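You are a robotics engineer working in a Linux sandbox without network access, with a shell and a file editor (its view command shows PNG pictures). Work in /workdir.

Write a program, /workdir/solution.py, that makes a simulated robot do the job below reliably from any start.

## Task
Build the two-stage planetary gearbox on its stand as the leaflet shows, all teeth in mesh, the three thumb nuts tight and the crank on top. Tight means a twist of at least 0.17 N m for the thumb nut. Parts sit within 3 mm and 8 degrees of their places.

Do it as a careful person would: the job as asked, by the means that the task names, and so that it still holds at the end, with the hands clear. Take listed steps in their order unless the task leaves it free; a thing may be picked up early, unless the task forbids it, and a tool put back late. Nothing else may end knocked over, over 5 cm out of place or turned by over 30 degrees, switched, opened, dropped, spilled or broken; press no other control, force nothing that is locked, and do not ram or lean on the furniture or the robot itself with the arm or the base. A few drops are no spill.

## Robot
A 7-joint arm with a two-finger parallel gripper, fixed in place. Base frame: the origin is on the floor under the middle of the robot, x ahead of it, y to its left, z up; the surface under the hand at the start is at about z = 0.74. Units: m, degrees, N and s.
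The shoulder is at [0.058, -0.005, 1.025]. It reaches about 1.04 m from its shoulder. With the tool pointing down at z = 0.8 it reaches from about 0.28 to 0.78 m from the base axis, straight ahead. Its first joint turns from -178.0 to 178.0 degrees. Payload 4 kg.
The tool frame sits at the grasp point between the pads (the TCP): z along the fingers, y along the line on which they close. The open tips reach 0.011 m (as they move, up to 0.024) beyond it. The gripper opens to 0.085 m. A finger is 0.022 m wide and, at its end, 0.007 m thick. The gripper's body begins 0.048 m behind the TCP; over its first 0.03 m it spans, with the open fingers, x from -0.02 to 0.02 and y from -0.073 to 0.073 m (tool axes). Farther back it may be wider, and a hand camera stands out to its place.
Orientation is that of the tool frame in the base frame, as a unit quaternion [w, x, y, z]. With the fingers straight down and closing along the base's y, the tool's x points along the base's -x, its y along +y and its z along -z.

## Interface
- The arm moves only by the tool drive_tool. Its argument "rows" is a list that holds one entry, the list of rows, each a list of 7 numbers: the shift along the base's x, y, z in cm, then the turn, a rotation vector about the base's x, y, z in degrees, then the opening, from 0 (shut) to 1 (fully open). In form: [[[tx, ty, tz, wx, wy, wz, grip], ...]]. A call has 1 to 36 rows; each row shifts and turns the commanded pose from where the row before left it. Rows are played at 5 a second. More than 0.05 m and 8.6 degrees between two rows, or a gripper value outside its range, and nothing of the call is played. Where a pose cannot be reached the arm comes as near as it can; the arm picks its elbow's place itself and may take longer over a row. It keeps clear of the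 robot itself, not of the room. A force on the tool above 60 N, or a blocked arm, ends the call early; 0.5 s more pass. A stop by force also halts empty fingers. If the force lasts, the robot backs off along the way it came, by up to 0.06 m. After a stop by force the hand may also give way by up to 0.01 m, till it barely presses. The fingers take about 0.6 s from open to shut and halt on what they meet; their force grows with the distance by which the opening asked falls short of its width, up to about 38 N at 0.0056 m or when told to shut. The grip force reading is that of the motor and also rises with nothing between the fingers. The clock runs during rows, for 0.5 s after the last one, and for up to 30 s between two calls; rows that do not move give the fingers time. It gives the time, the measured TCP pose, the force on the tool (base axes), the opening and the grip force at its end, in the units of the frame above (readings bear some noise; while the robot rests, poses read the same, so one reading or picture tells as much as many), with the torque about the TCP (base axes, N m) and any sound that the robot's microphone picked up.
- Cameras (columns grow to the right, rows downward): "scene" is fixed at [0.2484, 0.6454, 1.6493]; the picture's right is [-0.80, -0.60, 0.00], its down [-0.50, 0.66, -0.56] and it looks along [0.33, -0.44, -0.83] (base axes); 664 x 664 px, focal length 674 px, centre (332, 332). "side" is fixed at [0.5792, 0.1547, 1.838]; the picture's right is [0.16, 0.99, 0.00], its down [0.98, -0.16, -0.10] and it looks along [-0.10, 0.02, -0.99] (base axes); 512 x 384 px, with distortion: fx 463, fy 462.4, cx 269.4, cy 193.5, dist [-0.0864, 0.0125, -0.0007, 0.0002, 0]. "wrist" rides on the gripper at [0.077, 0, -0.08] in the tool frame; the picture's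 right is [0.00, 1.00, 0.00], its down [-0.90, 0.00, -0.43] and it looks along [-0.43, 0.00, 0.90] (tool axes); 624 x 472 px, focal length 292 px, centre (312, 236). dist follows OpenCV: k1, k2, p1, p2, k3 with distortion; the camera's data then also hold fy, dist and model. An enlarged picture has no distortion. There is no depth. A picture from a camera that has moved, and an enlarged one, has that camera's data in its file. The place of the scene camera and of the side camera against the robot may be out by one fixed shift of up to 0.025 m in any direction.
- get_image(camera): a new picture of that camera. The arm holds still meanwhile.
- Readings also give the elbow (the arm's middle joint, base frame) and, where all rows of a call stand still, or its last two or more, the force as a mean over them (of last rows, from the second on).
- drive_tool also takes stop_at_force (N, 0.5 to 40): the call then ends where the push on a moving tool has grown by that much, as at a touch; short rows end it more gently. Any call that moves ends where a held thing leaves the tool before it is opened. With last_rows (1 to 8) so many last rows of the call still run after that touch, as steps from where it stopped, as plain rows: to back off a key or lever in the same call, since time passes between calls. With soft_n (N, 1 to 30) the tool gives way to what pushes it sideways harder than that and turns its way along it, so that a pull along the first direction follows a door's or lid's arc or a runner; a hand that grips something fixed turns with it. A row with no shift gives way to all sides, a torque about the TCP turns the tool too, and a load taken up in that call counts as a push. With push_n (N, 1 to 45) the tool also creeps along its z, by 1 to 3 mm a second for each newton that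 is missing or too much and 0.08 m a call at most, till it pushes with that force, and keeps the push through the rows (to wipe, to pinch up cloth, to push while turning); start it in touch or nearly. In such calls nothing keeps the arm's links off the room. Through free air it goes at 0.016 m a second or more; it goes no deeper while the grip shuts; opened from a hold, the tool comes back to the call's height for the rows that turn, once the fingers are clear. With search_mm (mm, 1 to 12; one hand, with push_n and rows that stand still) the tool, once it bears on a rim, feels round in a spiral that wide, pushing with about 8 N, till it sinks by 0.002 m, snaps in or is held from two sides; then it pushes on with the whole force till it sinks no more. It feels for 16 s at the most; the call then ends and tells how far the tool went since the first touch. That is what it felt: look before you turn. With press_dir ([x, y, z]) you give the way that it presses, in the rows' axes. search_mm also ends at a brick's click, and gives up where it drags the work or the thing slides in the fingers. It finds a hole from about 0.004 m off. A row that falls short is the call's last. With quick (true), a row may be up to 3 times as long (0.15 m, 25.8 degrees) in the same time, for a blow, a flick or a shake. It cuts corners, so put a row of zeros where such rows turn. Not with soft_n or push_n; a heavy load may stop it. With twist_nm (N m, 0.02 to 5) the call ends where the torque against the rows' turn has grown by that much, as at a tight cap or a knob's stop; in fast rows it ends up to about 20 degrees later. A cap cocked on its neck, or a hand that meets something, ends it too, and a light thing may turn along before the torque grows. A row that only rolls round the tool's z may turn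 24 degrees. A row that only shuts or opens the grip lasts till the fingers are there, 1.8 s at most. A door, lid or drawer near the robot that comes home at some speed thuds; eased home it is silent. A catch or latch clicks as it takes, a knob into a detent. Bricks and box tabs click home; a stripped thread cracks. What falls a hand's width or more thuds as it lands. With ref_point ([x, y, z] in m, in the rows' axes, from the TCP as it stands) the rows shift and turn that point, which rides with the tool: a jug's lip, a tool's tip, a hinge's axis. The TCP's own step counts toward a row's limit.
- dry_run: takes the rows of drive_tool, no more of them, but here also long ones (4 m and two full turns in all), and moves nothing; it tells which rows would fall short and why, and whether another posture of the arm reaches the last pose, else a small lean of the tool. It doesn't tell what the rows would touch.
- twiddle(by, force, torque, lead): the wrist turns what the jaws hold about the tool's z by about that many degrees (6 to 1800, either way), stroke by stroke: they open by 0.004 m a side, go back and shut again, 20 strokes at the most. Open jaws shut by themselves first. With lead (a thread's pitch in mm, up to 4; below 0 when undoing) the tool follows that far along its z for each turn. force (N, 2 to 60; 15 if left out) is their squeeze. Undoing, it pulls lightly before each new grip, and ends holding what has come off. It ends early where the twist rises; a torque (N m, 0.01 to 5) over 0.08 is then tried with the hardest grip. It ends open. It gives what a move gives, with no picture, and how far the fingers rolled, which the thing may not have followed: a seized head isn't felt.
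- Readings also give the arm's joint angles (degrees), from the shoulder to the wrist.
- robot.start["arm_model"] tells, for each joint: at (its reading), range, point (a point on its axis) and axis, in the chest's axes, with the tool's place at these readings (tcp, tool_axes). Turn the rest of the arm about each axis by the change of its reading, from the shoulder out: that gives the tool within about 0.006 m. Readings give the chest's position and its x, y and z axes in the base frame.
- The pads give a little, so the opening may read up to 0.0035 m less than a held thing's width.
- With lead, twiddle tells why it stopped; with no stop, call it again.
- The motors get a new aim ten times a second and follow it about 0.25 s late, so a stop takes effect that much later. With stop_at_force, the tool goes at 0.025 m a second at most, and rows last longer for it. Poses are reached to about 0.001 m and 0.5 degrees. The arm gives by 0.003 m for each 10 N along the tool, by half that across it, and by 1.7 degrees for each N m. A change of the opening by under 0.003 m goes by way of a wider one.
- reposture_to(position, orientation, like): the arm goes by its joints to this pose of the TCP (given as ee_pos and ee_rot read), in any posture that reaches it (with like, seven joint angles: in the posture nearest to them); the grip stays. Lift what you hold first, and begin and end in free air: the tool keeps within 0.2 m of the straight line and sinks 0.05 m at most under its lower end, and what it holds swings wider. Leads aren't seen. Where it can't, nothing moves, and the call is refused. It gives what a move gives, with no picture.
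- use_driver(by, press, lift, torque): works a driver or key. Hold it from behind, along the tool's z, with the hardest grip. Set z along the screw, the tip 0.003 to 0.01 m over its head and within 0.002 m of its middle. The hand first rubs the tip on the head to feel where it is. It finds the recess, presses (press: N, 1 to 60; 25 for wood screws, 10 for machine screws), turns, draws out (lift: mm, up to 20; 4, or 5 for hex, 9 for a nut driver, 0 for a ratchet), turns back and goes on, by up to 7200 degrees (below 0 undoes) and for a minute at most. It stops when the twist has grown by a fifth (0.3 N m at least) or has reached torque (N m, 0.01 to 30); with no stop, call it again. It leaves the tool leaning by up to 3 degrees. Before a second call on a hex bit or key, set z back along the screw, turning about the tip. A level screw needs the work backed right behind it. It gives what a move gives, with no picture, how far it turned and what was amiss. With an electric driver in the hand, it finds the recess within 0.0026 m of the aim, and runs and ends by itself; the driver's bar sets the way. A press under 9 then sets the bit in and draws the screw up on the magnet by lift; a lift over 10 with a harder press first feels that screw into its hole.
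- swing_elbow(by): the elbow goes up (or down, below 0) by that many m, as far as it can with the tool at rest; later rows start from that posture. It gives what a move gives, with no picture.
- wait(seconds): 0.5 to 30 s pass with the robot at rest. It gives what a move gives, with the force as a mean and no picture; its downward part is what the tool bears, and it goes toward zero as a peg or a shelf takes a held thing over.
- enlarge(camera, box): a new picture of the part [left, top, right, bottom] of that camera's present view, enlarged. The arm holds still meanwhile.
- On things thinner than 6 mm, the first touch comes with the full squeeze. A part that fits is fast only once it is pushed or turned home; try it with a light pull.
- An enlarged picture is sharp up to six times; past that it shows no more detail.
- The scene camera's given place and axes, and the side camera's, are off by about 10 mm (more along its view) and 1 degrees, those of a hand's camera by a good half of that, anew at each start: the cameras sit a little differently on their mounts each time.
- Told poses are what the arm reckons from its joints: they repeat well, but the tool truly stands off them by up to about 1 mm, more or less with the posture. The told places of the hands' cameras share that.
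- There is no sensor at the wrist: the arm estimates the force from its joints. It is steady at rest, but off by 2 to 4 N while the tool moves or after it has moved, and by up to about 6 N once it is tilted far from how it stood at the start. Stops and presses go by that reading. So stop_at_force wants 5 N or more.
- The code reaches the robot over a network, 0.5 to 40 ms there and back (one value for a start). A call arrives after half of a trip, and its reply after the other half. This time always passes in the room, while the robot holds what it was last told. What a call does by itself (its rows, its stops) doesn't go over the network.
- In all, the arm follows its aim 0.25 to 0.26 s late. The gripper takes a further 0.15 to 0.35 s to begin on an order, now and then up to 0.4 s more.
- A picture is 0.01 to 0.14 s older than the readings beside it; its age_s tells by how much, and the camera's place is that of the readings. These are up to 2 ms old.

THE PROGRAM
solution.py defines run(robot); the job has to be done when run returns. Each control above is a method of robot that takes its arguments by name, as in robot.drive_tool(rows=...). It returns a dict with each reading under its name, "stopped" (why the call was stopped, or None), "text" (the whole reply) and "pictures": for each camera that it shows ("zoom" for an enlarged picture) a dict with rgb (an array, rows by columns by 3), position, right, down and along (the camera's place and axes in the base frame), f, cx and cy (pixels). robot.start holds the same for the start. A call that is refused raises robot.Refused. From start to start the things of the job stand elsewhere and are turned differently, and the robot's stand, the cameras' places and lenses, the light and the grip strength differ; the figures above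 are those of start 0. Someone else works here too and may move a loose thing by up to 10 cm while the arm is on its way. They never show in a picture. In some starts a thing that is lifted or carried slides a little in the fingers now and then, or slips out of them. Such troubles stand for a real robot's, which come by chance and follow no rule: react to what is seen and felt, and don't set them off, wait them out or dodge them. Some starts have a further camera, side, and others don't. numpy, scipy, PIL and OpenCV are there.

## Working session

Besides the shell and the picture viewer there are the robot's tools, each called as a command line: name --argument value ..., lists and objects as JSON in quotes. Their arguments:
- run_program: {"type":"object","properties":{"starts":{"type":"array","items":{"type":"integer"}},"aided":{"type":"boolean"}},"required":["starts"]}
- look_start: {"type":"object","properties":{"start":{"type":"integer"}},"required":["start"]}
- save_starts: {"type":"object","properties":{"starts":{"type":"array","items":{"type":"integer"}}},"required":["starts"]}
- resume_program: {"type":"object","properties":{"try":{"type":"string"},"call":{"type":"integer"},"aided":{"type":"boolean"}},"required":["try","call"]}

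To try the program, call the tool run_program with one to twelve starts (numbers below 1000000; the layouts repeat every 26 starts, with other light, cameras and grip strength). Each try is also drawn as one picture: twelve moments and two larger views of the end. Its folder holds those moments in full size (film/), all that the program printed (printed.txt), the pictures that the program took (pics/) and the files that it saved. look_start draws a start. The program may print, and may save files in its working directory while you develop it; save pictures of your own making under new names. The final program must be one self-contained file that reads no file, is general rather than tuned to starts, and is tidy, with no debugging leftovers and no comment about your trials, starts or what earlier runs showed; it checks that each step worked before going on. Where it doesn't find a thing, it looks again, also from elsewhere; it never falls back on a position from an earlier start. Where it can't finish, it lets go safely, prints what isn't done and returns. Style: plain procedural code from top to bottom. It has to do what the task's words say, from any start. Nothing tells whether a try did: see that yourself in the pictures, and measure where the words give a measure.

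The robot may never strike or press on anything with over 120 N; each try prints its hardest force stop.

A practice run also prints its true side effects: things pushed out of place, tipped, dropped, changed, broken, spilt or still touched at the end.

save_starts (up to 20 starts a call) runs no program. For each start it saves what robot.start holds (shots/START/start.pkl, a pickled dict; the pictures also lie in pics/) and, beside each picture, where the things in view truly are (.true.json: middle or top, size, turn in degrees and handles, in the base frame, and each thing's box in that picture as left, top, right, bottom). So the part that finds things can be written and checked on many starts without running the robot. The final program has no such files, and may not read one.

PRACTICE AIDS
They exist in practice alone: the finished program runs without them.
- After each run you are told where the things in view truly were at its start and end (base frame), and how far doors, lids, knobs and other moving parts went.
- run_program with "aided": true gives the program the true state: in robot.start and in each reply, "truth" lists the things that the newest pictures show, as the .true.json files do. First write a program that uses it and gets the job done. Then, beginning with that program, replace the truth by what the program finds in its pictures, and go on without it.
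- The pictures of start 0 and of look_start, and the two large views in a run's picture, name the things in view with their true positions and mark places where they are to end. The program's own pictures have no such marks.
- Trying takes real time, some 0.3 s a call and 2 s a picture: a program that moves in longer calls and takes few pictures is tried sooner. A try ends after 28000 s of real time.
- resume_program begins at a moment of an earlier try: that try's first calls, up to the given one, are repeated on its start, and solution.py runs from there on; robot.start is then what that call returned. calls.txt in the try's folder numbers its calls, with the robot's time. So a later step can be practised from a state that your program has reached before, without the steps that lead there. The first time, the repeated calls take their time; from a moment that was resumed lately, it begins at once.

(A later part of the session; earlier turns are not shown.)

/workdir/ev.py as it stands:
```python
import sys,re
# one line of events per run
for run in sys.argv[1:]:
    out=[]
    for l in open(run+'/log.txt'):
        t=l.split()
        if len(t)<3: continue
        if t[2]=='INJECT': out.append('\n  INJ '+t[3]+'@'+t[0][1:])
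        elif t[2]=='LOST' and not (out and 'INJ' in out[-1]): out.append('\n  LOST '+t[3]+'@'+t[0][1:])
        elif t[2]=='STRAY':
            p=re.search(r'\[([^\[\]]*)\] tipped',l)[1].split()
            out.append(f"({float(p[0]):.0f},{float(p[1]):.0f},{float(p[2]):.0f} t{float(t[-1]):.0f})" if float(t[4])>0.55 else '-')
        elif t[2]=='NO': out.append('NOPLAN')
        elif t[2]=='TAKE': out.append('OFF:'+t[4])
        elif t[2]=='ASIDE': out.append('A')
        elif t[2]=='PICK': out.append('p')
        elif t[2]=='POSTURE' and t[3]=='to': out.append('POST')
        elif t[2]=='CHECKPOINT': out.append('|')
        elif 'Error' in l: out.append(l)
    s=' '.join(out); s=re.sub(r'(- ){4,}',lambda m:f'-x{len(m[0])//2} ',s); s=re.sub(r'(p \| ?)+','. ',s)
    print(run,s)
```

```bash
cd /workdir; python3 ev.py runs/020_* | cut -c1-500; echo; grep -n "!" runs/020_start130/log.txt | grep -v twiddle | cut -c1-330 | head -20
```

```text
runs/020_start130 | . p A . p A A A 
  LOST sun@170 (0,-0,9 t0) | . p (29,-113,-23 t1) . p A p A . p A . p A . p A . 
runs/020_start131 | p (-160,156,-22 t0) . p A . p A . p A . 
runs/020_start132 | . p 
  LOST sun@140 (-76,-312,-23 t0) . p A . p 
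  LOST spacer@208 -x21 p -x24 p -x21 p 
  LOST spacer@960
runs/020_start133 | p 
  LOST carrier@44 (-116,-149,-23 t0) p (-123,206,-22 t0) . p 
  LOST spacer@210 (98,269,-23 t0) . p A . p 
  LOST nut@442 (-108,-26,-23 t1) p A . p 
  LOST crank@529 (-119,309,-23 t0) . 
runs/020_start134 | p A p (-69,-277,-23 t0) . p A . p A . p A . 
runs/020_start135 | . p A . p A . p A . 
runs/020_start136 | . p A . p A . 
runs/020_start137 | p (128,-362,-22 t0) . p 
  LOST planet@120 (-141,-242,-23 t0) . p A . p A . p A . p A . 
runs/020_start138 | . p A . p A . p A . 
runs/020_start139 | . p A . p A . p A . 
runs/020_start140 | . p (-73,-153,-23 t0) . p A . p A . p A . p A . 
runs/020_start142 | . p (-46,-324,-23 t0) . p A . p A . 

208:[160 271.7]    ! drive_tool {'stop_at_force': 12} stopped in row 17: the force on the tool changed by as much as was asked; the commanded pose now lies on the row's line, as far along as the tool got [0.5647, 0.1696, 0.8391] [1.4, 0.0, 2.1] 0.01
210:[161 275.6]    ! drive_tool {} stops so far: 1 | stopped in row 8: the arm was blocked (hand on something outside); the commanded pose is now the measured one [0.5655, 0.1696, 0.8395] [2.8, 1.5, -0.8] 0.01
214:[163 278.2]    ! drive_tool {} stops so far: 2 | stopped in row 7: the arm was blocked (hand on something outside); the commanded pose is now the measured one [0.5659, 0.1697, 0.84] [2.1, 1.6, -1.0] 0.01
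216:[164 281.3]    ! drive_tool {} stops so far: 3, the hardest at 66 N | stopped in row 4: the force on the tool passed its limit at 66 N (the readings are from after the stop); the commanded pose is now the measured one [0.5593, 0.1681, 0.8481] [-3.5, 8.8, 11.6] 0.01
219:[165 282.7]    ! drive_tool {} stops so far: 4, the hardest at 66 N | stopped in row 5: the arm was blocked (hand on something outside); the commanded pose is now the measured one [0.5595, 0.1655, 0.8473] [1.4, 2.7, -0.2] 0.01
221:[166 284.3]    ! drive_tool {} stops so far: 5, the hardest at 66 N | stopped in row 3: the force on the tool passed its limit at 60 N (the readings are from after the stop); the commanded pose is now the measured one [0.5583, 0.1653, 0.8484] [4.1, 2.0, -1.8] 0.01
224:[167 285.6]    ! drive_tool {} stops so far: 6, the hardest at 66 N | stopped in row 5: the arm was blocked (hand on something outside); the commanded pose is now the measured one [0.5584, 0.1637, 0.8479] [1.9, 4.4, 0.3] 0.01
226:[168 287.1]    ! drive_tool {} stops so far: 7, the hardest at 66 N | stopped in row 3: the force on the tool passed its limit at 60 N (the readings are from after the stop); the commanded pose is now the measured one [0.5569, 0.1636, 0.8495] [4.4, 3.1, -0.8] 0.01
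229:[169 288.4]    ! drive_tool {} stops so far: 8, the hardest at 66 N | stopped in row 5: the arm was blocked (hand on something outside); the commanded pose is now the measured one [0.5573, 0.1625, 0.8492] [1.4, 2.5, 1.4] 0.01
231:[170 290.0]    ! drive_tool {} stops so far: 8, the hardest at 66 N | stopped in row 4: the held thing left the tool; the commanded pose is now the measured one [0.5486, 0.1183, 0.8813] [1.7, -0.7, 2.0] 0.0
234:[171 291.4]    ! drive_tool {} stops so far: 8, the hardest at 66 N [0.5007, 0.1319, 0.9939] [1.8, 0.0, -0.6] 0.09
237:[173 292.9]    ! drive_tool {} stops so far: 8, the hardest at 66 N [0.5679, 0.1543, 0.9196] [0.0, -0.6, 1.7] 0.09
239:[175 298.4]    ! drive_tool {} stops so far: 8, the hardest at 66 N [0.5767, 0.1718, 0.9192] [1.1, -0.4, 0.8] 0.09
241:[177 302.2]    ! drive_tool {} stops so far: 8, the hardest at 66 N [0.4889, 0.1982, 0.8928] [1.2, 2.5, 0.2] 0.09
243:[179 304.9]    ! drive_tool {} stops so far: 8, the hardest at 66 N [0.5581, 0.178, 0.9195] [1.3, 0.1, 1.9] 0.09
258:[181 309.9]    ! drive_tool {} stops so far: 8, the hardest at 66 N [0.5612, 0.1766, 0.8722] [1.2, -1.1, 2.5] 0.09
268:[183 325.1]    ! drive_tool {} stops so far: 8, the hardest at 66 N [0.4921, 0.3789, 0.8293] [1.5, -1.5, 1.2] 0.03
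271:[185 329.2]    ! drive_tool {} stops so far: 8, the hardest at 66 N [0.492, 0.378, 0.7911] [0.7, -1.1, 2.0] 0.03
272:[186 330.8]    ! drive_tool {'stop_at_force': 8} stops so far: 8, the hardest at 66 N [0.4921, 0.3779, 0.7692] [0.6, -0.4, 2.8] 0.03
274:[187 332.7]    ! drive_tool {} stops so far: 8, the hardest at 66 N [0.492, 0.3778, 0.7692] [0.7, -0.2, 2.4] 0.01
```

```bash
cd /workdir && grep -vE "option|stand off|fit base|fit spot|  free|sightings \[\]|ELBOW|swing" runs/020_start132/log.txt | awk '{n=substr($1,2)+0} n>=130 && n<=260' | cut -c1-200 | head -90
```

```text
[130 236.4]    down [ 0.27 -0.11  0.7 ] [-0.1   0.13 -0.06] [0.4, 0.2, 0.9] [-0.09, 0.05, 0.16]
[133 239.9]   fit built planet 0.81 [629.85 142.21 769.01] yaw 14.33 lean [ 0.03 -0.05]
[133 239.9] SEATED planet 0.81 [ 0.4  -0.22  0.03] lean 0.06
[133 239.9]   fit follow carrier 0.91 [614.88 168.25 761.7 ] yaw -60.57 lean [0.03 0.14]
[133 239.9]    turned -0.28
[133 239.9] CHECKPOINT planet real 423 cpu 56
[133 239.9] PICK sun [ -86.04 -352.96  -22.9 ] tipped 0 hand [0. 0.] width 14 room 52.15 cost 1.92
[133 239.9] travel 1 room 27.3 wanted 18
[135 243.2]   fit close sun 0.91 [ 528.1  -183.84  738.56] yaw 0.63 lean [0.   0.01]
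[135 243.2]    moved [ 1.93  0.   -0.03]
[137 246.7]    at grip [-0.44  0.14 -0.54] [0.05 0.09 0.14]
[138 248.2]    gripped 14.1 [1.1, 0.1, 1.6]
[139 250.2] PLACE sun room 5.58 roll -17.18 heading 0.14
[139 250.2] travel 1 room 20.6 wanted 18
[140 250.2]    ! drive_tool {} stopped in row 8: the held thing left the tool; the commanded pose is now the measured one [0.566, -0.0233, 0.872] [-0.6, 1.9, -0.7] 0.0
[140 252.3] LOST sun 0.0 [ -46.81 -192.54   64.08]
[140 252.3] travel 1 room 55.0 wanted 18
[142 254.3]    sightings [(1.0, array([ -77., -312.]))]
[142 254.3] travel 1 room 55.0 wanted 18
[144 258.8] travel 1 room 55.0 wanted 18
[146 262.6] travel 1 room 55.0 wanted 18
[148 265.1] travel 1 room 55.0 wanted 18
[150 268.1] STRAY sun 0.73 [ -75.83 -312.17  -23.28] tipped 0.11
[150 268.1] PICK sun [-125.19   24.47  -22.9 ] tipped 0 hand [0. 0.] width 14 room 21.34 cost 3.29
[150 268.1] travel 1 room 44.0 wanted 18
[152 282.5]   fit close sun 0.87 [488.82 193.46 738.63] yaw -15.27 lean [-0.  0.]
[152 282.5]    moved [-0.79 -0.38  0.05]
[154 285.8]    at grip [ 0.92 -0.02  0.19] [ 0.   -0.   -0.01]
[155 287.5]    gripped 14.1 [0.4, 0.5, -0.6]
[156 289.4] PLACE sun room 5.64 roll -17.28 heading -0.01
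[156 289.4] travel 3 room 24.6 wanted 18
[160 293.5]   fit held sun 0.85 [ -0.92  -1.47 -47.2 ] yaw 0.06 lean [-0.02  0.1 ]
[160 293.5]    in hand [ 0.   -1.47 -0.03] [-0.02  0.1   0.05]
[160 293.5]   fit follow carrier 0.93 [614.94 168.18 761.71] yaw -60.5 lean [0.01 0.19]
[161 296.1]    above [-0.01 -0.34 64.76] [-0.02 -0.02  0.07] phase -0.42 [-0.4, -0.2, -1.0]
[163 302.4]    down [0.19 0.06 0.36] [-0.02 -0.02  0.07] [0.3, -0.6, 0.5] [-0.04, 0.08, 0.0]
[166 305.8]   fit built sun 0.86 [615.19 168.77 770.18] yaw -0.89 lean [0.01 0.1 ]
[166 305.8] SEATED sun 0.86 [0.56 0.26 1.2 ] lean 0.1
[166 305.8]   fit follow sun 0.86 [615.18 168.77 770.17] yaw -0.89 lean [0.01 0.13]
[166 305.8]    turned -0.49
[166 305.8] CHECKPOINT sun real 519 cpu 71
[166 305.8] PICK spacer [ -79.4  -241.34  -22.9 ] tipped 0 hand [0. 0.] width 15 room 30.32 cost 0.59
[166 305.8] travel 3 room 17.8 wanted 16.1
[170 310.8]   fit close spacer 0.75 [534.51 -72.37 738.61] yaw -1.11 lean [-0.01 -0.  ]
[170 310.8]    moved [ 0.94 -0.1   0.02]
[172 314.3]    at grip [0.16 0.12 0.03] [-0.09  0.13 -0.1 ]
[173 315.9]    gripped 14.1 [0.5, 0.2, -0.3]
[174 317.8] PLACE spacer room 6.65 roll -15.64 heading -0.1
[174 317.8] travel 1 room 21.1 wanted 18
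[176 321.1]   fit held spacer 0.82 [ -0.12  -1.6  -27.93] yaw 14.58 lean [-0.87  0.08]
[176 321.1]    in hand [-0.01 -1.6   2.26] [-0.99  0.17 -0.52]
[177 322.6] travel 1 room 32.4 wanted 18
[179 325.0] ASIDE [  60.  -165.   -22.9] hand [ 1. -0.]
[179 325.0] travel 1 room 24.4 wanted 18
[181 329.3]   fit held spacer 0.85 [ -0.31  -1.45 -27.88] yaw 14.75 lean [-0.2   0.16]
[181 329.3]    in hand [-0.2   0.16  0.06] [0.67 0.09 0.17]
[185 336.4] PICK spacer [  60.29 -165.1   -22.9 ] tipped 0 hand [0. 0.] width 15 room 10.5 cost 0.03
[185 336.4] travel 1 room 39.8 wanted 18
[187 337.6]   fit close spacer 0.8 [673.54   2.95 738.61] yaw 13.42 lean [-0. -0.]
[187 337.6]    moved [-0.24 -0.06  0.02]
[189 341.8]    at grip [-0.14 -0.15  0.73] [0.12 0.   0.31]
[190 343.4]    gripped 14.1 [-0.2, 0.3, -1.0]
[191 346.0] PLACE spacer room 6.76 roll -0.12 heading 15.31
[191 346.0] travel 1 room 19.5 wanted 18
[193 348.5]   fit held spacer 0.84 [ -0.53  -1.17 -30.87] yaw 14.72 lean [-0.27  0.16]
[193 348.5]    in hand [-0.67 -1.17  0.03] [-0.15  0.16  0.03]
[194 350.5]    above [-0.1  -0.3  46.49] [-0.01 -0.34  0.29] phase 0.0 [0.3, 1.2, -1.0]
[196 355.5]    down [ 0.1  -0.2   0.59] [-0.04 -0.11 -0.3 ] [0.4, -0.1, -0.1] [-0.16, 0.05, 0.06]
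[199 358.8]   fit built spacer 0.8 [682.6  168.19 779.72] yaw 30.85 lean [ 0.23 -0.04]
[199 358.8] SEATED spacer 0.8 [-0.03  0.14  0.44] lean 0.24
[199 358.8]   fit follow spacer 0.81 [682.59 168.2  779.72] yaw 31.48 lean [ 0.29 -0.04]
[199 358.8]    turned 1.87
[199 358.8] CHECKPOINT spacer real 590 cpu 77
[199 358.8] PICK spacer [-195.97   85.49  -22.9 ] tipped 0 hand [0. 0.] width 15 room 24.61 cost 0.08
[199 358.8] travel 3 room 38.3 wanted 18
[203 364.4]   fit close spacer 0.81 [419.72 254.34 738.68] yaw 7.95 lean [ 0.01 -0.  ]
[203 364.4]    moved [ 0.47 -1.01  0.1 ]
[205 367.9]    at grip [-0.   -0.3   0.55] [ 0.21  0.08 -0.03]
[206 369.5]    gripped 14.1 [0.6, 0.8, 0.5]
[207 371.4] PLACE spacer room 6.37 roll 6.11 heading 29.97
[207 371.4] travel 1 room 19.5 wanted 18
[208 373.7] LOST spacer 0.0 [-33.52  58.81  86.6 ]
[208 373.7] travel 1 room 50.8 wanted 18
[209 373.7]    ! drive_tool {} heard: thud [0.5298, 0.2266, 0.9943] [1.3, 0.0, -1.9] 0.08
[210 375.7]    sightings [(0.38, array([-67.,  13.])), (0.18, array([-49.,  45.])), (0.34, array([-155.,  195.])), (0.34, array([-68.,  -3.])), (0.1, array([-152.,  174.]))]
[210 375.7] travel 1 room 55.0 wanted 18
[212 381.9] travel 1 room 55.0 wanted 18
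[214 385.7] travel 1 room 55.0 wanted 18
[216 388.3] travel 1 room 55.0 wanted 18
[218 393.3] STRAY spacer 0.11 [-33.84  59.05  27.43] tipped 1.5
```

```bash
cd /workdir && grep -vE "option|stand off|fit base|fit spot|  free|sightings \[\]|ELBOW|swing" runs/020_start132/log.txt | tail -14 | cut -c1-200; echo; grep -vE "option|stand off|fit base|fit spot|sightings \[\]|ELBOW|swing" runs/020_start130/log.txt | awk '{n=substr($1,2)+0} n>=148 && n<=170' | cut -c1-250; awk '$1>=157 && $1<=164' runs/020_start130/trace.txt | cut -c1-170
```

```text
[949 2156.6] travel 1 room 55.0 wanted 18
[951 2159.1] travel 1 room 55.0 wanted 18
[953 2162.1] STRAY spacer 0.26 [-12.49  40.85  73.1 ] tipped 14.08
[953 2162.1] PICK spacer [-139.07 -159.5   -22.9 ] tipped 0 hand [0. 0.] width 15 room 27.81 cost 3.29
[953 2162.1] travel 1 room 35.4 wanted 18
[955 2169.2]   fit close spacer 0.69 [475.09   9.77 738.66] yaw 0.19 lean [-0.01 -0.01]
[955 2169.2]    moved [ 0.62 -0.21  0.07]
[957 2172.7]    at grip [-0.08  0.53 -0.02] [0.01 0.12 0.04]
[958 2174.2]    gripped 14.7 [1.8, 0.0, 0.4]
[959 2176.2] PLACE spacer room 6.69 roll -83.9 heading -59.96
[959 2176.2] travel 1 room 21.1 wanted 18
[960 2176.2]    ! drive_tool {} heard: thud | stopped in row 10: the held thing left the tool; the commanded pose is now the measured one [0.5699, 0.2066, 0.8733] [0.2, 0.4, -2.0] 0.0
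[960 2178.8] LOST spacer 0.0 [-44.91  37.52  81.67]
[960 2178.8] travel 1 room 40.5 wanted 18

[149 253.9]   fit built planet 0.8 [580.59 144.68 768.97] yaw 13.2 lean [0.06 0.  ]
[149 253.9] SEATED planet 0.8 [ 0.62  0.19 -0.52] lean 0.06
[149 253.9]   fit follow carrier 0.91 [565.07 170.06 762.19] yaw 60.9 lean [-0.1   0.13]
[149 253.9]    turned -1.94
[149 253.9] CHECKPOINT planet real 411 cpu 47
[149 253.9] PICK sun [-186.6  -321.33  -22.9 ] tipped 0 hand [0. 0.] width 14 room 52.15 cost 2.05
[149 253.9] travel 1 room 21.3 wanted 18
[151 257.2]   fit close sun 0.89 [ 379.64 -151.7   739.09] yaw 15.62 lean [-0.  0.]
[151 257.2]    moved [ 0.57 -0.36  0.  ]
[153 260.6]    at grip [ 0.33 -0.11  0.33] [ 0.11 -0.05 -0.03]
[154 262.1]    gripped 14.0 [1.8, -1.1, 2.5]
[155 264.0] PLACE sun room 5.72 roll -18.46 heading -0.03
[155 264.0] travel 1 room 18.8 wanted 18
[157 267.6]    free 0.86 [ 0.34  0.5  -0.57] [ 0.09 -0.2   0.08]
[157 267.6]   fit held sun 0.85 [  0.28   0.45 -47.35] yaw 60.18 lean [-0.12  0.06]
[157 267.6]    in hand [ 0.57  0.45 -0.04] [-0.01  0.11  0.15]
[157 267.6]   fit follow carrier 0.93 [565.15 169.95 762.2 ] yaw 61.08 lean [-0.09  0.12]
[158 270.0]    above [-0.36 -0.21 65.86] [-0.   -0.05  0.04] phase 3.79 [0.6, 0.0, 2.0]
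[160 271.7]    ! drive_tool {'stop_at_force': 12} stopped in row 17: the force on the tool changed by as much as was asked; the commanded pose now lies on the row's line, as far along as the tool got [0.5647, 0.1696, 0.8391] [1.4, 0.0, 2.1] 0.01
[160 275.6]    down [ 0.04  0.09 22.56] [-0.   -0.05  0.04] [1.4, 0.0, 2.1] [0.01, 0.33, 0.06]
[161 275.6]    ! drive_tool {} stops so far: 1 | stopped in row 8: the arm was blocked (hand on something outside); the commanded pose is now the measured one [0.5655, 0.1696, 0.8395] [2.8, 1.5, -0.8] 0.01
[162 278.2]    free 0.43 [ 5.61  0.78 -4.69] [-0.24 12.6   0.75]
[162 278.2]   fit held sun 0.43 [  5.89   1.23 -52.04] yaw 60.95 lean [-0.44 12.67]
[162 278.2]    in hand [ 5.61  0.78 -4.69] [-0.24 12.6   0.75]
[163 278.2]    ! drive_tool {} stops so far: 2 | stopped in row 7: the arm was blocked (hand on something outside); the commanded pose is now the measured one [0.5659, 0.1697, 0.84] [2.1, 1.6, -1.0] 0.01
[163 281.3] travel 1 room -1.9 wanted -2.2
[164 281.3]    ! drive_tool {} stops so far: 3, the hardest at 66 N | stopped in row 4: the force on the tool passed its limit at 66 N (the readings are from after the stop); the commanded pose is now the measured one [0.5593, 0.1681, 0.8481] [-3.5, 
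[164 282.7] ASIDE [   0.  -180.   -22.9] hand [ 0. -0.]
[164 282.7] travel 1 room -1.6 wanted -2.3
[165 282.7]    ! drive_tool {} stops so far: 4, the hardest at 66 N | stopped in row 5: the arm was blocked (hand on something outside); the commanded pose is now the measured one [0.5595, 0.1655, 0.8473] [1.4, 2.7, -0.2] 0.01
[165 284.3] travel 1 room -1.5 wanted -2.6
[166 284.3]    ! drive_tool {} stops so far: 5, the hardest at 66 N | stopped in row 3: the force on the tool passed its limit at 60 N (the readings are from after the stop); the commanded pose is now the measured one [0.5583, 0.1653, 0.8484] [4.1, 2
[166 285.6] ASIDE [   0.  -180.   -22.9] hand [ 0. -0.]
[166 285.6] travel 1 room -1.7 wanted -2.4
[167 285.6]    ! drive_tool {} stops so far: 6, the hardest at 66 N | stopped in row 5: the arm was blocked (hand on something outside); the commanded pose is now the measured one [0.5584, 0.1637, 0.8479] [1.9, 4.4, 0.3] 0.01
[167 287.1] travel 1 room -1.8 wanted -2.3
[168 287.1]    ! drive_tool {} stops so far: 7, the hardest at 66 N | stopped in row 3: the force on the tool passed its limit at 60 N (the readings are from after the stop); the commanded pose is now the measured one [0.5569, 0.1636, 0.8495] [4.4, 3
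[168 288.4] ASIDE [   0.  -180.   -22.9] hand [ 0. -0.]
[168 288.4] travel 1 room -1.2 wanted -2.6
[169 288.4]    ! drive_tool {} stops so far: 8, the hardest at 66 N | stopped in row 5: the arm was blocked (hand on something outside); the commanded pose is now the measured one [0.5573, 0.1625, 0.8492] [1.4, 2.5, 1.4] 0.01
[169 290.0] travel 1 room -1.4 wanted -2.6
[170 290.0]    ! drive_tool {} stops so far: 8, the hardest at 66 N | stopped in row 4: the held thing left the tool; the commanded pose is now the measured one [0.5486, 0.1183, 0.8813] [1.7, -0.7, 2.0] 0.0
[170 291.4] LOST sun 0.0 [-12.37 -39.47  73.86]
[170 291.4] travel 1 room 55.0 wanted 18
158 drive_tool 270.0 [0.5643, 0.1693, 0.8824] [-0.001, 0.999, 0.033, 0.001] [0.6, 0.0, 2.0] [0.01, 0.23, -0.05] 0.014 [24.3, 38.6, 10.1, 82.8, -7.4, 59.2, -8.8]
159 drive_tool 271.7 [0.5644, 0.1691, 0.8738] [-0.001, 0.999, 0.033, 0.0] [0.8, 0.3, 1.8] [-0.12, 0.25, 0.0] 0.014 [24.3, 39.2, 10.0, 83.3, -7.5, 58.1, -8.8]
160 drive_tool 275.6 [0.5647, 0.1696, 0.8391] [-0.001, 0.999, 0.033, 0.001] [1.4, 0.0, 2.1] [0.01, 0.33, 0.06] 0.006 [23.9, 41.9, 9.4, 85.4, -7.9, 53.2, -8.4]
161 drive_tool 278.2 [0.5655, 0.1696, 0.8395] [0.007, 0.999, 0.033, -0.019] [2.8, 1.5, -0.8] [0.01, 0.16, 0.01] 0.006 [23.7, 43.4, 9.2, 82.2, -7.3, 57.3, -9.0]
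163 drive_tool 281.3 [0.5659, 0.1697, 0.84] [0.01, 0.999, 0.033, -0.04] [2.1, 1.6, -1.0] [0.14, 0.0, -0.03] 0.006 [23.2, 44.9, 8.8, 79.0, -7.1, 61.3, -9.2]
164 drive_tool 282.7 [0.5593, 0.1681, 0.8481] [-0.02, 0.999, 0.042, 0.003] [-3.5, 8.8, 11.6] [0.09, 0.34, 0.2] 0.006 [21.6, 40.1, 7.3, 87.2, -8.7, 52.4, -5.9]
```

```bash
cd /workdir && python3 ev.py runs/00[7-9]_* runs/01[0-8]_* runs/020_* 2>/dev/null | grep -E "^runs|LOST" | awk '/^runs/{r=$1} /LOST/{print r, substr($0,1,70)}'
```

```text
(no output)
```

```bash
cd /workdir; wc -l src/*; cat src/a_geom.py src/c_motion.py
```

```text
   226 src/a_geom.py
   232 src/b_vision.py
   315 src/c_motion.py
   261 src/d_find.py
    73 src/dev.py
   201 src/e_stray.py
   328 src/f_handle.py
   294 src/g_build.py
    40 src/w_run.py
    19 src/x_acc.py
    24 src/x_build.py
     7 src/x_drop.py
     8 src/x_drop2.py
     4 src/x_drop3.py
    56 src/x_nut.py
     3 src/x_short.py
    15 src/x_survey.py
    25 src/x_tight.py
     4 src/x_upto15.py
  2135 total
"""Builds the two-stage planetary gearbox on its stand, in the order of the leaflet.

Units are mm, degrees and N.  A pose is a pair (position, rotation matrix).
The hand frame is the tool frame turned so that its z points up along the wrist;
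the hand camera is on its +x side and the fingers close along its y.
The stand frame has its origin on the axle, on top of the blue disc, with x toward the leaflet.
Things are found by fitting the edges of their shapes to pictures of the hand camera.
"""
from itertools import product

import cv2
import numpy as np
from scipy.ndimage import gaussian_filter
from scipy.spatial import cKDTree
from scipy.spatial.transform import Rotation

UP = np.array([0.0, 0.0, 1.0])
TOOL_TO_HAND = np.diag([1.0, -1.0, -1.0])

TABLE = -22.9           # table top, in the stand frame
STUD_CIRCLE = 68.0
STUD_TIP = 61.2
AXLE_TIP = 70.2
PIN_CIRCLE = 30.0
PIN_TIP = 23.8          # above the carrier's underside
STUDS = (0, 120, 240)
EITHER_WAY_UP = ("spacer", "ring")

arm = {}                # the robot, its last reading and its calibration
cell = {}               # the stand, the leaflet, the loose parts and the built ones
models = {}             # edge models of all things


# ---------------------------------------------------------------- geometry

def unit(v):
    return v / np.maximum(np.linalg.norm(v, axis=-1, keepdims=True), 1e-12)


def wrap(angle, period=360.0):
    return (angle + period / 2) % period - period / 2


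def bearing(v):
    return float(np.degrees(np.arctan2(v[1], v[0])))


def rotation(vector):
    return Rotation.from_rotvec(vector, degrees=True).as_matrix()


def turn_between(R0, R1):
    return Rotation.from_matrix(R1 @ R0.T).as_rotvec(degrees=True)


def rot_z(angle):
    return rotation([0, 0, angle])


def lean(R):
    """The rotation vector that tips the vertical over to the frame's z axis."""
    axis = np.cross(UP, R[:, 2])
    return unit(axis) * np.degrees(np.arctan2(np.linalg.norm(axis), R[2, 2]))


def tipped(R):
    return float(np.degrees(np.arccos(np.clip(R[2, 2], -1, 1))))


def heading(R):
    return bearing((rotation(-lean(R)) @ R)[:, 0])


def pose(x=0.0, y=0.0, z=0.0, yaw=0.0, pitch=0.0):
    return np.array([x, y, z], float), rot_z(yaw) @ rotation([0, pitch, 0])


def chain(*poses):
    p, R = poses[0]
    for q, Q in poses[1:]:
        p, R = p + R @ q, R @ Q
    return p, R


def inverse(a):
    return -a[1].T @ a[0], a[1].T


def apply(a, points):
    return np.asarray(points, float) @ a[1].T + a[0]


def shifted(a, shift):
    return a[0] + shift, a[1]


def turned(a, angle):
    return a[0], rot_z(angle) @ a[1]


def spun(a, angle):
    """The pose turned about its own z axis."""
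    return a[0], a[1] @ rot_z(angle)


def nudged(a, change):
    """The pose shifted by change[:3] and turned about its origin by change[3:6]."""
    return a[0] + change[:3], rotation(change[3:6]) @ a[1]


# ---------------------------------------------------------------- shapes
# A solid is a stack of (outline, z); an outline that runs clockwise is a hole.

def circle(r, corners=48, x=0.0, turn=0.0):
    a = np.radians(turn + np.arange(corners) * 360 / corners)
    return np.c_[x + r * np.cos(a), r * np.sin(a)]


def rectangle(x0, x1, half):
    return np.array([[x1, -half], [x1, half], [x0, half], [x0, -half]], float)


def rounded_bar(x0, x1, half):
    a = np.radians(np.linspace(-90, 90, 13))
    return np.r_[np.c_[x1 + half * np.cos(a), half * np.sin(a)], [[x0, half], [x0, -half]]]


def prism(outline, z0, z1):
    return [(outline, z0), (outline, z1)]


def lathe(profile, corners=48, x=0.0, turn=0.0):
    return [(circle(r, corners, x, turn), z) for r, z in profile]


def bore(r, height, corners=32, x=0.0, turn=0.0):
    return prism(circle(r, corners, x, turn)[::-1], 0, height)


def around(solid, count):
    turns = [rot_z(i * 360 / count)[:2, :2] for i in range(count)]
    return [[(outline @ R.T, z) for outline, z in solid] for R in turns]


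def tooth(flank, height):
    """A tooth from its (radius, half width) pairs, with a roof at either end."""
    outline = np.array([(r, -w) for r, w in flank] + flank[::-1], float)
    ridge = outline * [1, 0.33]
    return [(ridge, 0), (outline, 1.6), (outline, height - 1.6), (ridge, height)]


def shapes():
    """The solids of each thing, listed so that later ones cover earlier ones."""
    gear = around(tooth([(11.6, 1.7), (13.6, 1.95), (15.3, 1.6), (17.1, 0.55)], 10), 12)
    gear.append(prism(circle(11.9), 0, 10))
    a = np.radians(np.arange(112) * 360 / 112)
    knurl = circle(1, 112) * (12.05 + 0.42 * np.cos(14 * a))[:, None]
    return {
        "planet": gear + [lathe([(7.5, 10), (7.5, 19.6), (7.1, 20)]), bore(3.82, 20)],
        "sun": gear + [prism(circle(10), 10, 21.5),
                       lathe([(8.1, 21.5), (8.1, 28), (6.43, 29.85)], 6), bore(3.3, 29.85)],
        "spacer": [lathe([(7.1, 0), (7.48, 0.4), (7.48, 19.6), (7.1, 20)]), bore(3.42, 20)],
        "nut": [prism(circle(6.5, 32), 0, 3.5),
                [(knurl * 0.97, 3.5), (knurl, 3.85), (knurl, 13.2), (knurl * 0.97, 13.55)],
                bore(3.33, 13.55)],
        "carrier": around(prism(rounded_bar(9, PIN_CIRCLE, 7), 0, 7.5), 3)
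        + [prism(circle(13), 0, 7.5), bore(8.65, 7.5, 6)]
        + around(lathe([(3.5, 7.5), (3.5, 21.8), (1.96, PIN_TIP)], 24, PIN_CIRCLE), 3),
        "crank": [prism(rounded_bar(-20, 36, 7), 0, 7.5), prism(circle(13), 0, 7.5),
                  bore(8.65, 7.5, 6, turn=30), lathe([(11, 0), (11, 15.8), (10.1, 16.8)], x=-26),
                  lathe([(6.5, 7.5), (6.5, 31.9), (5.55, 32.8)], x=36)],
        "ring": around(prism(rectangle(52, 64, 7), 0, 9.8), 3)
        + around(prism(circle(8.9, 32, STUD_CIRCLE), 0, 9.8), 3)
        + [prism(circle(57.05, 96), 0, 9.8), bore(47.9, 9.8, 96)]
        + around(bore(3.4, 9.8, 24, STUD_CIRCLE), 3)
        + around(tooth([(43.1, 0.74), (45.5, 2.1), (47.9, 3.45)], 9.8), 36),
        "stand": [prism(rectangle(-90.2, 92, 105.05), TABLE, -4.7), prism(circle(40.1, 96), -4.7, 0),
                  prism(circle(6.1, 32), 0, 7.05),
                  lathe([(3, 7.05), (3, AXLE_TIP - 2.1), (1.5, AXLE_TIP)], 24)]
        + around(prism(circle(10.05, 48, STUD_CIRCLE), -4.7, 8), 3)
        + around(lathe([(3, 8), (3, STUD_TIP - 1.5), (2.05, STUD_TIP)], 24, STUD_CIRCLE), 3),
        "leaflet": [[(rectangle(0, 2, 210), 2), (rectangle(150, 152, 210), 262)]],
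    }


def make_model(solids):
    """Samples the edges of the solids, and maps their tops and bottoms to tell what they hide."""
    span = max(np.abs(outline).max() for solid in solids for outline, _ in solid) + 2
    grid = max(0.2, span / 400)
    top = np.full((int(2 * span / grid),) * 2, -99, np.float32)
    bottom = -top
    edges = []
    for solid in solids:
        here = np.array([np.c_[outline, np.full(len(outline), z)] for outline, z in solid])
        after = np.roll(here, -1, axis=1)
        sides = unit(np.cross((after - here)[:-1] + (after - here)[1:], np.diff(here + after, axis=0)))
        lid = np.broadcast_to(UP, here[:1].shape)
        faces = np.concatenate([-lid, sides, lid])
        crease = np.zeros(here.shape[:2] + (1,))
        crease[[0, -1]] = 1
        edges.append(np.dstack([here, after, faces[:-1], faces[1:], crease]))
        hollow = np.cross(here[0], after[0])[:, 2].sum() < 0
        if not hollow:
            edges.append(np.dstack([here[:-1], here[1:], sides, np.roll(sides, 1, axis=1), crease[1:] * 0]))
        for low, high in zip(here[:-1], here[1:]):
            for level in np.linspace(low, high, 5):
                corners = np.int32((level[:, :2] + span) / grid * 16)
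                inside = cv2.fillPoly(np.zeros(top.shape, np.uint8), [corners], 1, shift=4) > 0
                top[inside] = -99 if hollow else level[0, 2]
                bottom[inside] = np.minimum(bottom[inside], level[0, 2])
    edges = np.concatenate([e.reshape(-1, 13) for e in edges])
    lengths = np.linalg.norm(edges[:, 3:6] - edges[:, :3], axis=1)
    counts = np.maximum(1, np.round(lengths / max(0.6, span / 70))).astype(int)
    share = np.concatenate([(np.arange(n) + 0.5) / n for n in counts])[:, None]
    edges = np.repeat(edges, counts, axis=0)
    along = edges[:, 3:6] - edges[:, :3]
    points = edges[:, :3] + share * along
    rows, cols = np.nonzero(top[::10, ::10] > -99)
    surface = np.c_[cols * 10 * grid - span, rows * 10 * grid - span, top[rows * 10, cols * 10]]
    cloud = np.r_[surface, points]
    cloud = cloud[np.unique(np.round(cloud / 1.5), axis=0, return_index=True)[1]]
    return {"points": points, "along": unit(along), "below": edges[:, 6:9], "above": edges[:, 9:12],
            "crease": edges[:, 12] > 0, "top": top, "bottom": bottom, "span": span, "grid": grid,
            "box": np.array([points.min(axis=0), points.max(axis=0)]), "height": float(top.max()),
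            "cloud": cloud, "middle": cloud.mean(axis=0)}


# ---------------------------------------------------------------- the arm

def call(control, **arguments):
    try:
        reply = getattr(arm["robot"], control)(**arguments)
    except arm["robot"].Refused as refusal:
        print("The robot refused", control, "-", refusal)
        return {"stopped": "refused"}
    dev_call(control, arguments, reply)  # DEV
    if "ee_pos" in reply:
        arm["reading"] = reply
    return reply


def hand():
    w, x, y, z = arm["reading"]["ee_rot"]
    return np.array(arm["reading"]["ee_pos"]) * 1000, Rotation.from_quat([x, y, z, w]).as_matrix() @ TOOL_TO_HAND


def width():
    return arm["reading"]["width"] * 1000


def in_hand():
    """The held part, if any, as a list of things with their present pose."""
    return [dict(arm["held"], pose=chain(hand(), arm["held"]["pose"]))] if arm["held"] else []


def finger_tip(gap):
    """How far the finger tips reach past the TCP: they swing on links as they open."""
    return 57.5 * np.sqrt(1 - ((gap / 2 - 5.5) / 57.5) ** 2) - 33.3


def pad_corners(gap):
    """The corners of the finger tips, in the hand frame."""
    return np.array([(x, y * (gap / 2 + 7), -finger_tip(gap)) for x in (-11, 11) for y in (-1, 1)])


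def start_arm(robot):
    start = robot.start
    arm.update(robot=robot, reading=start, opening=1.0, mount=pose(), held=None)
    joints = np.array(start["arm_model"]["point"]) * 1000
    arm["shoulder"] = np.array(start["chest position"]) * 1000 + [joints[0, 0], joints[0, 1], joints[1, 2]]
    arm["links"] = np.linalg.norm([joints[3] - joints[1], joints[5] - joints[3],
                                   np.array(start["arm_model"]["tcp"]) * 1000 - joints[5]], axis=1)
    arm["aim"] = hand()
    arm["lens"] = make_view(start["pictures"]["wrist"])
    arm["camera"] = chain(inverse(hand()), arm["lens"]["pose"])


def wrist_offset(where):
    return where[0] + arm["links"][2] * where[1][:, 2] - arm["shoulder"]


def roll(where):
    """About the angle of the last joint: 0 with the camera on the side away from the robot."""
    return wrap(heading(where[1]) - bearing(wrist_offset(where)))


def highest_elbow(where):
    upper, fore, _ = arm["links"]
    distance, line = np.linalg.norm(wrist_offset(where)), unit(wrist_offset(where))
    along = min(upper, (distance ** 2 + upper ** 2 - fore ** 2) / (2 * distance))
    return arm["shoulder"] + along * line + np.sqrt(upper ** 2 - along ** 2) * unit(UP - line[2] * line)


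def in_reach(where, spare=12.0, most_roll=180.0):
    """Whether the arm gets to a pose with its elbow up and its wrist bent the usual way."""
    wrist = wrist_offset(where)
    if not 280 < np.linalg.norm(wrist) < arm["links"][:2].sum() - spare or np.hypot(*wrist[:2]) < 215:
        return False
    forearm = unit(arm["shoulder"] + wrist - highest_elbow(where))
    bend = np.cross(where[1][:, 2], forearm)
    return bool(forearm @ where[1][:, 2] < np.cos(np.radians(72)) and bend @ unit(np.cross(UP, wrist)) > 0.08
                and abs(bearing((bend @ where[1])[[1, 0]])) <= most_roll)


def usable(where, spare=12.0):
    return in_reach(where, spare, 160) and abs(roll(where)) < 155


def blend(a, b, shares, roll_a=None):
    """Poses between a and b, turning the way round that the last joint allows."""
    turn_a = bearing(wrist_offset(a)) + (roll(a) if roll_a is None else roll_a)
    turn_b = bearing(wrist_offset(b)) + roll(b)
    lean_a, lean_b = lean(a[1]), lean(b[1])
    return [(a[0] + s * (b[0] - a[0]),
             rotation(lean_a + s * (lean_b - lean_a)) @ rot_z(turn_a + s * (turn_b - turn_a))) for s in shares]


def present_roll():
    joint = arm["reading"]["joint angles"][6]
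    return joint + wrap(roll(hand()) - joint)


def play(track, **options):
    """Takes the hand through the poses, five a second; tells why it didn't get there, if it didn't."""
    for first in range(0, len(track), 36):
        poses = [arm["aim"]] + track[first:first + 36]
        rows = [[float(v) for v in (*(b[0] - a[0]) / 10, *turn_between(a[1], b[1]), arm["opening"])]
                for a, b in zip(poses, poses[1:])]
        stopped = call("drive_tool", rows=[rows], **options)["stopped"]
        # The hand rests a little off its aim; part of that lasts, and part is chance.
        off = np.r_[hand()[0] - poses[-1][0], turn_between(poses[-1][1], hand()[1])]
        stopped = stopped or (np.linalg.norm(off) > 6 and "fell short")
        arm["aim"] = nudged(poses[-1], off * (1 if stopped else 0.4))
        if stopped:
            return stopped
    return None


def move(target, stride=40.0, rest=1, swing=7.5, **options):
    """Moves the hand in a straight line, easing in and out; stride and swing limit each step."""
    track = blend(arm["aim"], target, np.linspace(0, 1, 9), present_roll())
    turn = sum(np.linalg.norm(turn_between(a[1], b[1])) for a, b in zip(track, track[1:]))
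    count = int(max(np.linalg.norm(target[0] - arm["aim"][0]) / stride, turn / swing)) + 1
    shares = np.r_[np.arange(count) + 0.5, count] / count if count > 1 else [1]
    return play(blend(arm["aim"], target, shares, present_roll()) + [target] * rest, **options)


def slide(shift, stride=12.0, **options):
    """Shifts the hand without turning it."""
    count = int(np.linalg.norm(shift) / stride) + 1
    return play([shifted(arm["aim"], share * shift) for share in np.r_[np.arange(count) + 0.5, count] / count], **options)


def set_fingers(gap):
    arm["opening"] = float(np.clip(gap / 85, 0, 1))
    play([arm["aim"]] * 3)


def camera_at(where):
    return dict(arm["lens"], pose=chain(where, arm["camera"], arm["mount"]))


def finger_depths(view, gap):
    """For each pixel, the depth from which on the fingers hide things."""
    depths = np.full(view["rgb"].shape[:2], np.inf, np.float32)
    view = seen_from(hand(), view)
    tip = -finger_tip(gap)
    for x, inner, outer, low, high in ((11.5, 0, 7.5, -0.5, 38), (8, 6, 14, 6, 40), (14, 0, 36, 36, 60),
                                       (20, -4, 62, 56, 75)):
        for side in (-1, 1):
            for level in np.arange(low, high, 4.0):
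                box = np.array([(a, side * (gap / 2 + b), tip + c)
                                for a in (-x, x) for b in (inner, outer) for c in (level, min(high, level + 4))])
                depth = ((box - view["pose"][0]) @ view["pose"][1][:, 2]).min()
                outline = cv2.convexHull(np.int32(np.clip(project(view, box), -9999, 9999)))
                cv2.fillConvexPoly(depths, outline, float(depth))
    return depths


def look(point=None, size=None):
    """A picture of the hand camera: all of it, or the part about size wide around a point."""
    if point is None:
        picture = call("get_image", camera="wrist")["pictures"]["wrist"]
    else:
        camera = camera_at(hand())
        full = np.array(camera["rgb"].shape[1::-1])
        depth = (point - camera["pose"][0]) @ camera["pose"][1][:, 2]
        half = full / 2 * np.clip(size * camera["f"] / depth / full[1], 1 / 6, 1)
        middle = np.clip(project(camera, point), half, full - half)
        box = [int(round(v)) for v in (*(middle - half), *(middle + half))]
        picture = call("enlarge", camera="wrist", box=box)["pictures"]["zoom"]
    view = make_view(picture)
    view["told"] = view["pose"]
    view["pose"] = chain(view["told"], arm["mount"])
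    view["fingers"] = finger_depths(view, width())
    dev_view(view, picture)  # DEV
    return view


# ---------------------------------------------------------------- keeping clear

def hand_spheres(gap):
    """Spheres (x, y, z, radius) that cover the fingers, the cameras and the wrist."""
    tip, half = -finger_tip(gap), gap / 2
    finger = [(x, half + 3.5, tip + h, 3.8) for x in (-7.5, -2.5, 2.5, 7.5) for h in (3.5, 9)]
    finger += [(x, half + 6.5, tip + h, 7) for x in (-5, 5) for h in (16, 26)]
    finger += [(x, half + 9, tip + 40, 11) for x in (-5, 5)]
    finger += [(0, half + 22, tip + 53, 14), (0, 48, 50, 19), (0, 53, 68, 21), (60, 28, 165, 30)]
    middle = [(0, 0, 75, 30), (0, 0, 110, 45), (83, 0, 93, 31), (-60, 0, 130, 35),
              (0, 0, 170, 48), (0, 0, 240, 48), (0, 0, 310, 55)]
    return np.array(finger + [(x, -y, z, r) for x, y, z, r in finger] + middle, float)


def obstacles(skip=None):
    """A search tree of points on the stand, the leaflet, the parts and the back of the table."""
    things = [p for p in cell["loose"] + cell["built"] if p is not skip]
    clouds = [apply(p["pose"], models[p["kind"]]["cloud"]) for p in things]
    clouds.append(apply(cell["stand"], models["stand"]["cloud"]))
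    slant, across = (g.ravel() for g in np.meshgrid(np.linspace(0, 1, 40), np.linspace(-212, 212, 55)))
    clouds.append(apply(cell["leaflet"], np.c_[150 * slant, across, 262 * slant]))
    depths = [apply(inverse(cell["stand"]), p["pose"][0])[0] for p in cell["loose"]]
    back = max([235.0] + [d + 45 for d in depths])
    x, y, h = (g.ravel() for g in np.meshgrid([0, 25, 50], np.arange(-700, 500, 15), np.linspace(0, 1, 9)))
    clouds.append(apply(cell["stand"], np.c_[back + x, y, TABLE + h * np.where(y < -500, 250, 110)]))
    return cKDTree(np.concatenate(clouds))


def clearance(tree, poses, gap, load=None):
    """The least room that the hand, and a part held in it, have at any of the poses."""
    spheres = hand_spheres(gap)
    if load is not None:
        points = apply(load["pose"], models[load["kind"]]["cloud"])
        points = points[::max(1, len(points) // 120)]
        spheres = np.r_[spheres, np.c_[points, np.full(len(points), 2.0)]]
    centres = np.array([apply(p, spheres[:, :3]) for p in poses])
    room = np.minimum(tree.query(centres, distance_upper_bound=110)[0], 110) - spheres[:, 3]
    above_table = centres[..., 2] - spheres[:, 3] - table_level()
    return float(min(room.min(), above_table[:, spheres[:, 3] > 10].min()))


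def table_level():
    return cell["stand"][0][2] + TABLE


def routes(start, goal):
    """Ways from start to goal, from the straight one to those higher up and farther from the leaflet."""
    yield [goal]
    for rise in (0, 40, 80, 130):
        level = max(start[0][2], goal[0][2]) + rise
        for limit in (np.inf, 20, -70):
            for first, last in ((0, 1), (0, 0.6), (0.4, 1), (0.3, 0.7)):
                vias = []
                for share, R in ((first, start[1]), (last, goal[1])):
                    point = apply(inverse(cell["stand"]), start[0] + share * (goal[0] - start[0]))
                    point = apply(cell["stand"], [min(point[0], limit), point[1], point[2]])
                    vias.append((np.array([point[0], point[1], level]), R))
                yield vias + [goal]


def resume_posture():
    """Takes the arm high above the work, and there back to its usual posture."""
    direction = bearing(cell["stand"][0] - arm["shoulder"])
    home = chain(pose(*arm["shoulder"][:2], table_level() + 400, direction), pose(380))
    slide(max(0, table_level() + 220 - hand()[0][2]) * UP, 30)
    move((home[0], rot_z(heading(hand()[1]))), 30)
    x, y, z, w = Rotation.from_matrix(turned(home, present_roll() / 2)[1] @ TOOL_TO_HAND).as_quat()
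    log("POSTURE from", arm["reading"]["joint angles"], hand()[0])  # DEV
    if hand()[0][2] > table_level() + 330:
        call("reposture_to", position=[float(v) for v in home[0] / 1000], orientation=[float(v) for v in (w, x, y, z)],
             like=[direction, 10, 0, 85, 0, 85, present_roll() / 2])
        arm["aim"] = hand()
    log("POSTURE to", arm["reading"]["joint angles"], hand()[0])  # DEV


def travel(goal):
    """Takes the hand to a pose in free air, with the elbow up; tells why it didn't get there, if it didn't."""
    joints = arm["reading"]["joint angles"]
    if abs(joints[0]) > 150 or joints[1] < -15 or joints[5] < -5:
        resume_posture()
    elif arm["reading"]["elbow"][2] * 1000 < highest_elbow(hand())[2] - 80:
        log("ELBOW from", joints, arm["reading"]["elbow"], highest_elbow(hand()))  # DEV
        call("swing_elbow", by=0.3)
        log("ELBOW to", arm["reading"]["joint angles"], arm["reading"]["elbow"], hand()[0] - arm["aim"][0])  # DEV
    stopped = follow_route(goal)
    if stopped and "reach" in stopped:
        resume_posture()
        stopped = follow_route(goal)
    return stopped


def follow_route(goal):
    """Takes the hand to a pose by the first route with room enough."""
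    tree, start = obstacles(), hand()
    gap, load = max(width(), 85 * arm["opening"]), arm["held"]
    wanted = min(18, clearance(tree, [start, goal], gap, load) - 1)
    best = (-np.inf, [goal])
    for route in routes(start, goal):
        track, first_roll = [], present_roll()
        for a, b in zip([start] + route, route):
            count = int(np.linalg.norm(b[0] - a[0]) / 15 + abs(roll(b) - first_roll) / 10) + 2
            track += blend(a, b, np.linspace(0, 1, count)[1:], first_roll)
            first_roll = roll(b)
        room = clearance(tree, track, gap, load)
        if not all(in_reach(p, 4) for p in track[2:]):
            room = min(room, wanted) - 15
        if room > best[0]:
            best = (room, route)
        if room >= wanted:
            break
    log("travel", len(best[1]), "room", round(best[0], 1), "wanted", round(wanted, 1))  # DEV
    for where in best[1]:
        here = hand()
        if where is goal or np.linalg.norm(where[0] - here[0]) + np.linalg.norm(turn_between(here[1], where[1])) > 3:
            stopped = move(where, 30 if load else 45, rest=1 if where is goal else 0)
            if stopped:
                return stopped
    return None


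def aim_camera(point, distance, yaw, tilt, slant=10.0):
    """The hand pose that has the point on the camera ray which runs at slant to the fingers."""
    R = pose(yaw=yaw, pitch=-tilt)[1]
    ray = rotation([0, slant, 0]) @ -UP
    return point - R @ (arm["camera"][0] + distance * ray), R


def viewpoint(point, distance, yaw=None, tilts=(0, 10, 20, 30, 40, 50), slant=10.0):
    """A free hand pose from which the camera sees the point, as near to the given yaw as may be."""
    yaw = heading(hand()[1]) if yaw is None else yaw
    tree = obstacles()
    options = []
    for rank, tilt in enumerate(tilts):
        for turn in np.arange(-180, 180, 20):
            where = aim_camera(point, distance, yaw + turn, tilt, slant)
            if usable(where):
                options.append((25 * rank + abs(turn) / 2, len(options), where))
    for _, _, where in sorted(options):
        if clearance(tree, [where], width(), arm["held"]) > 20:
            return where
    return None
```

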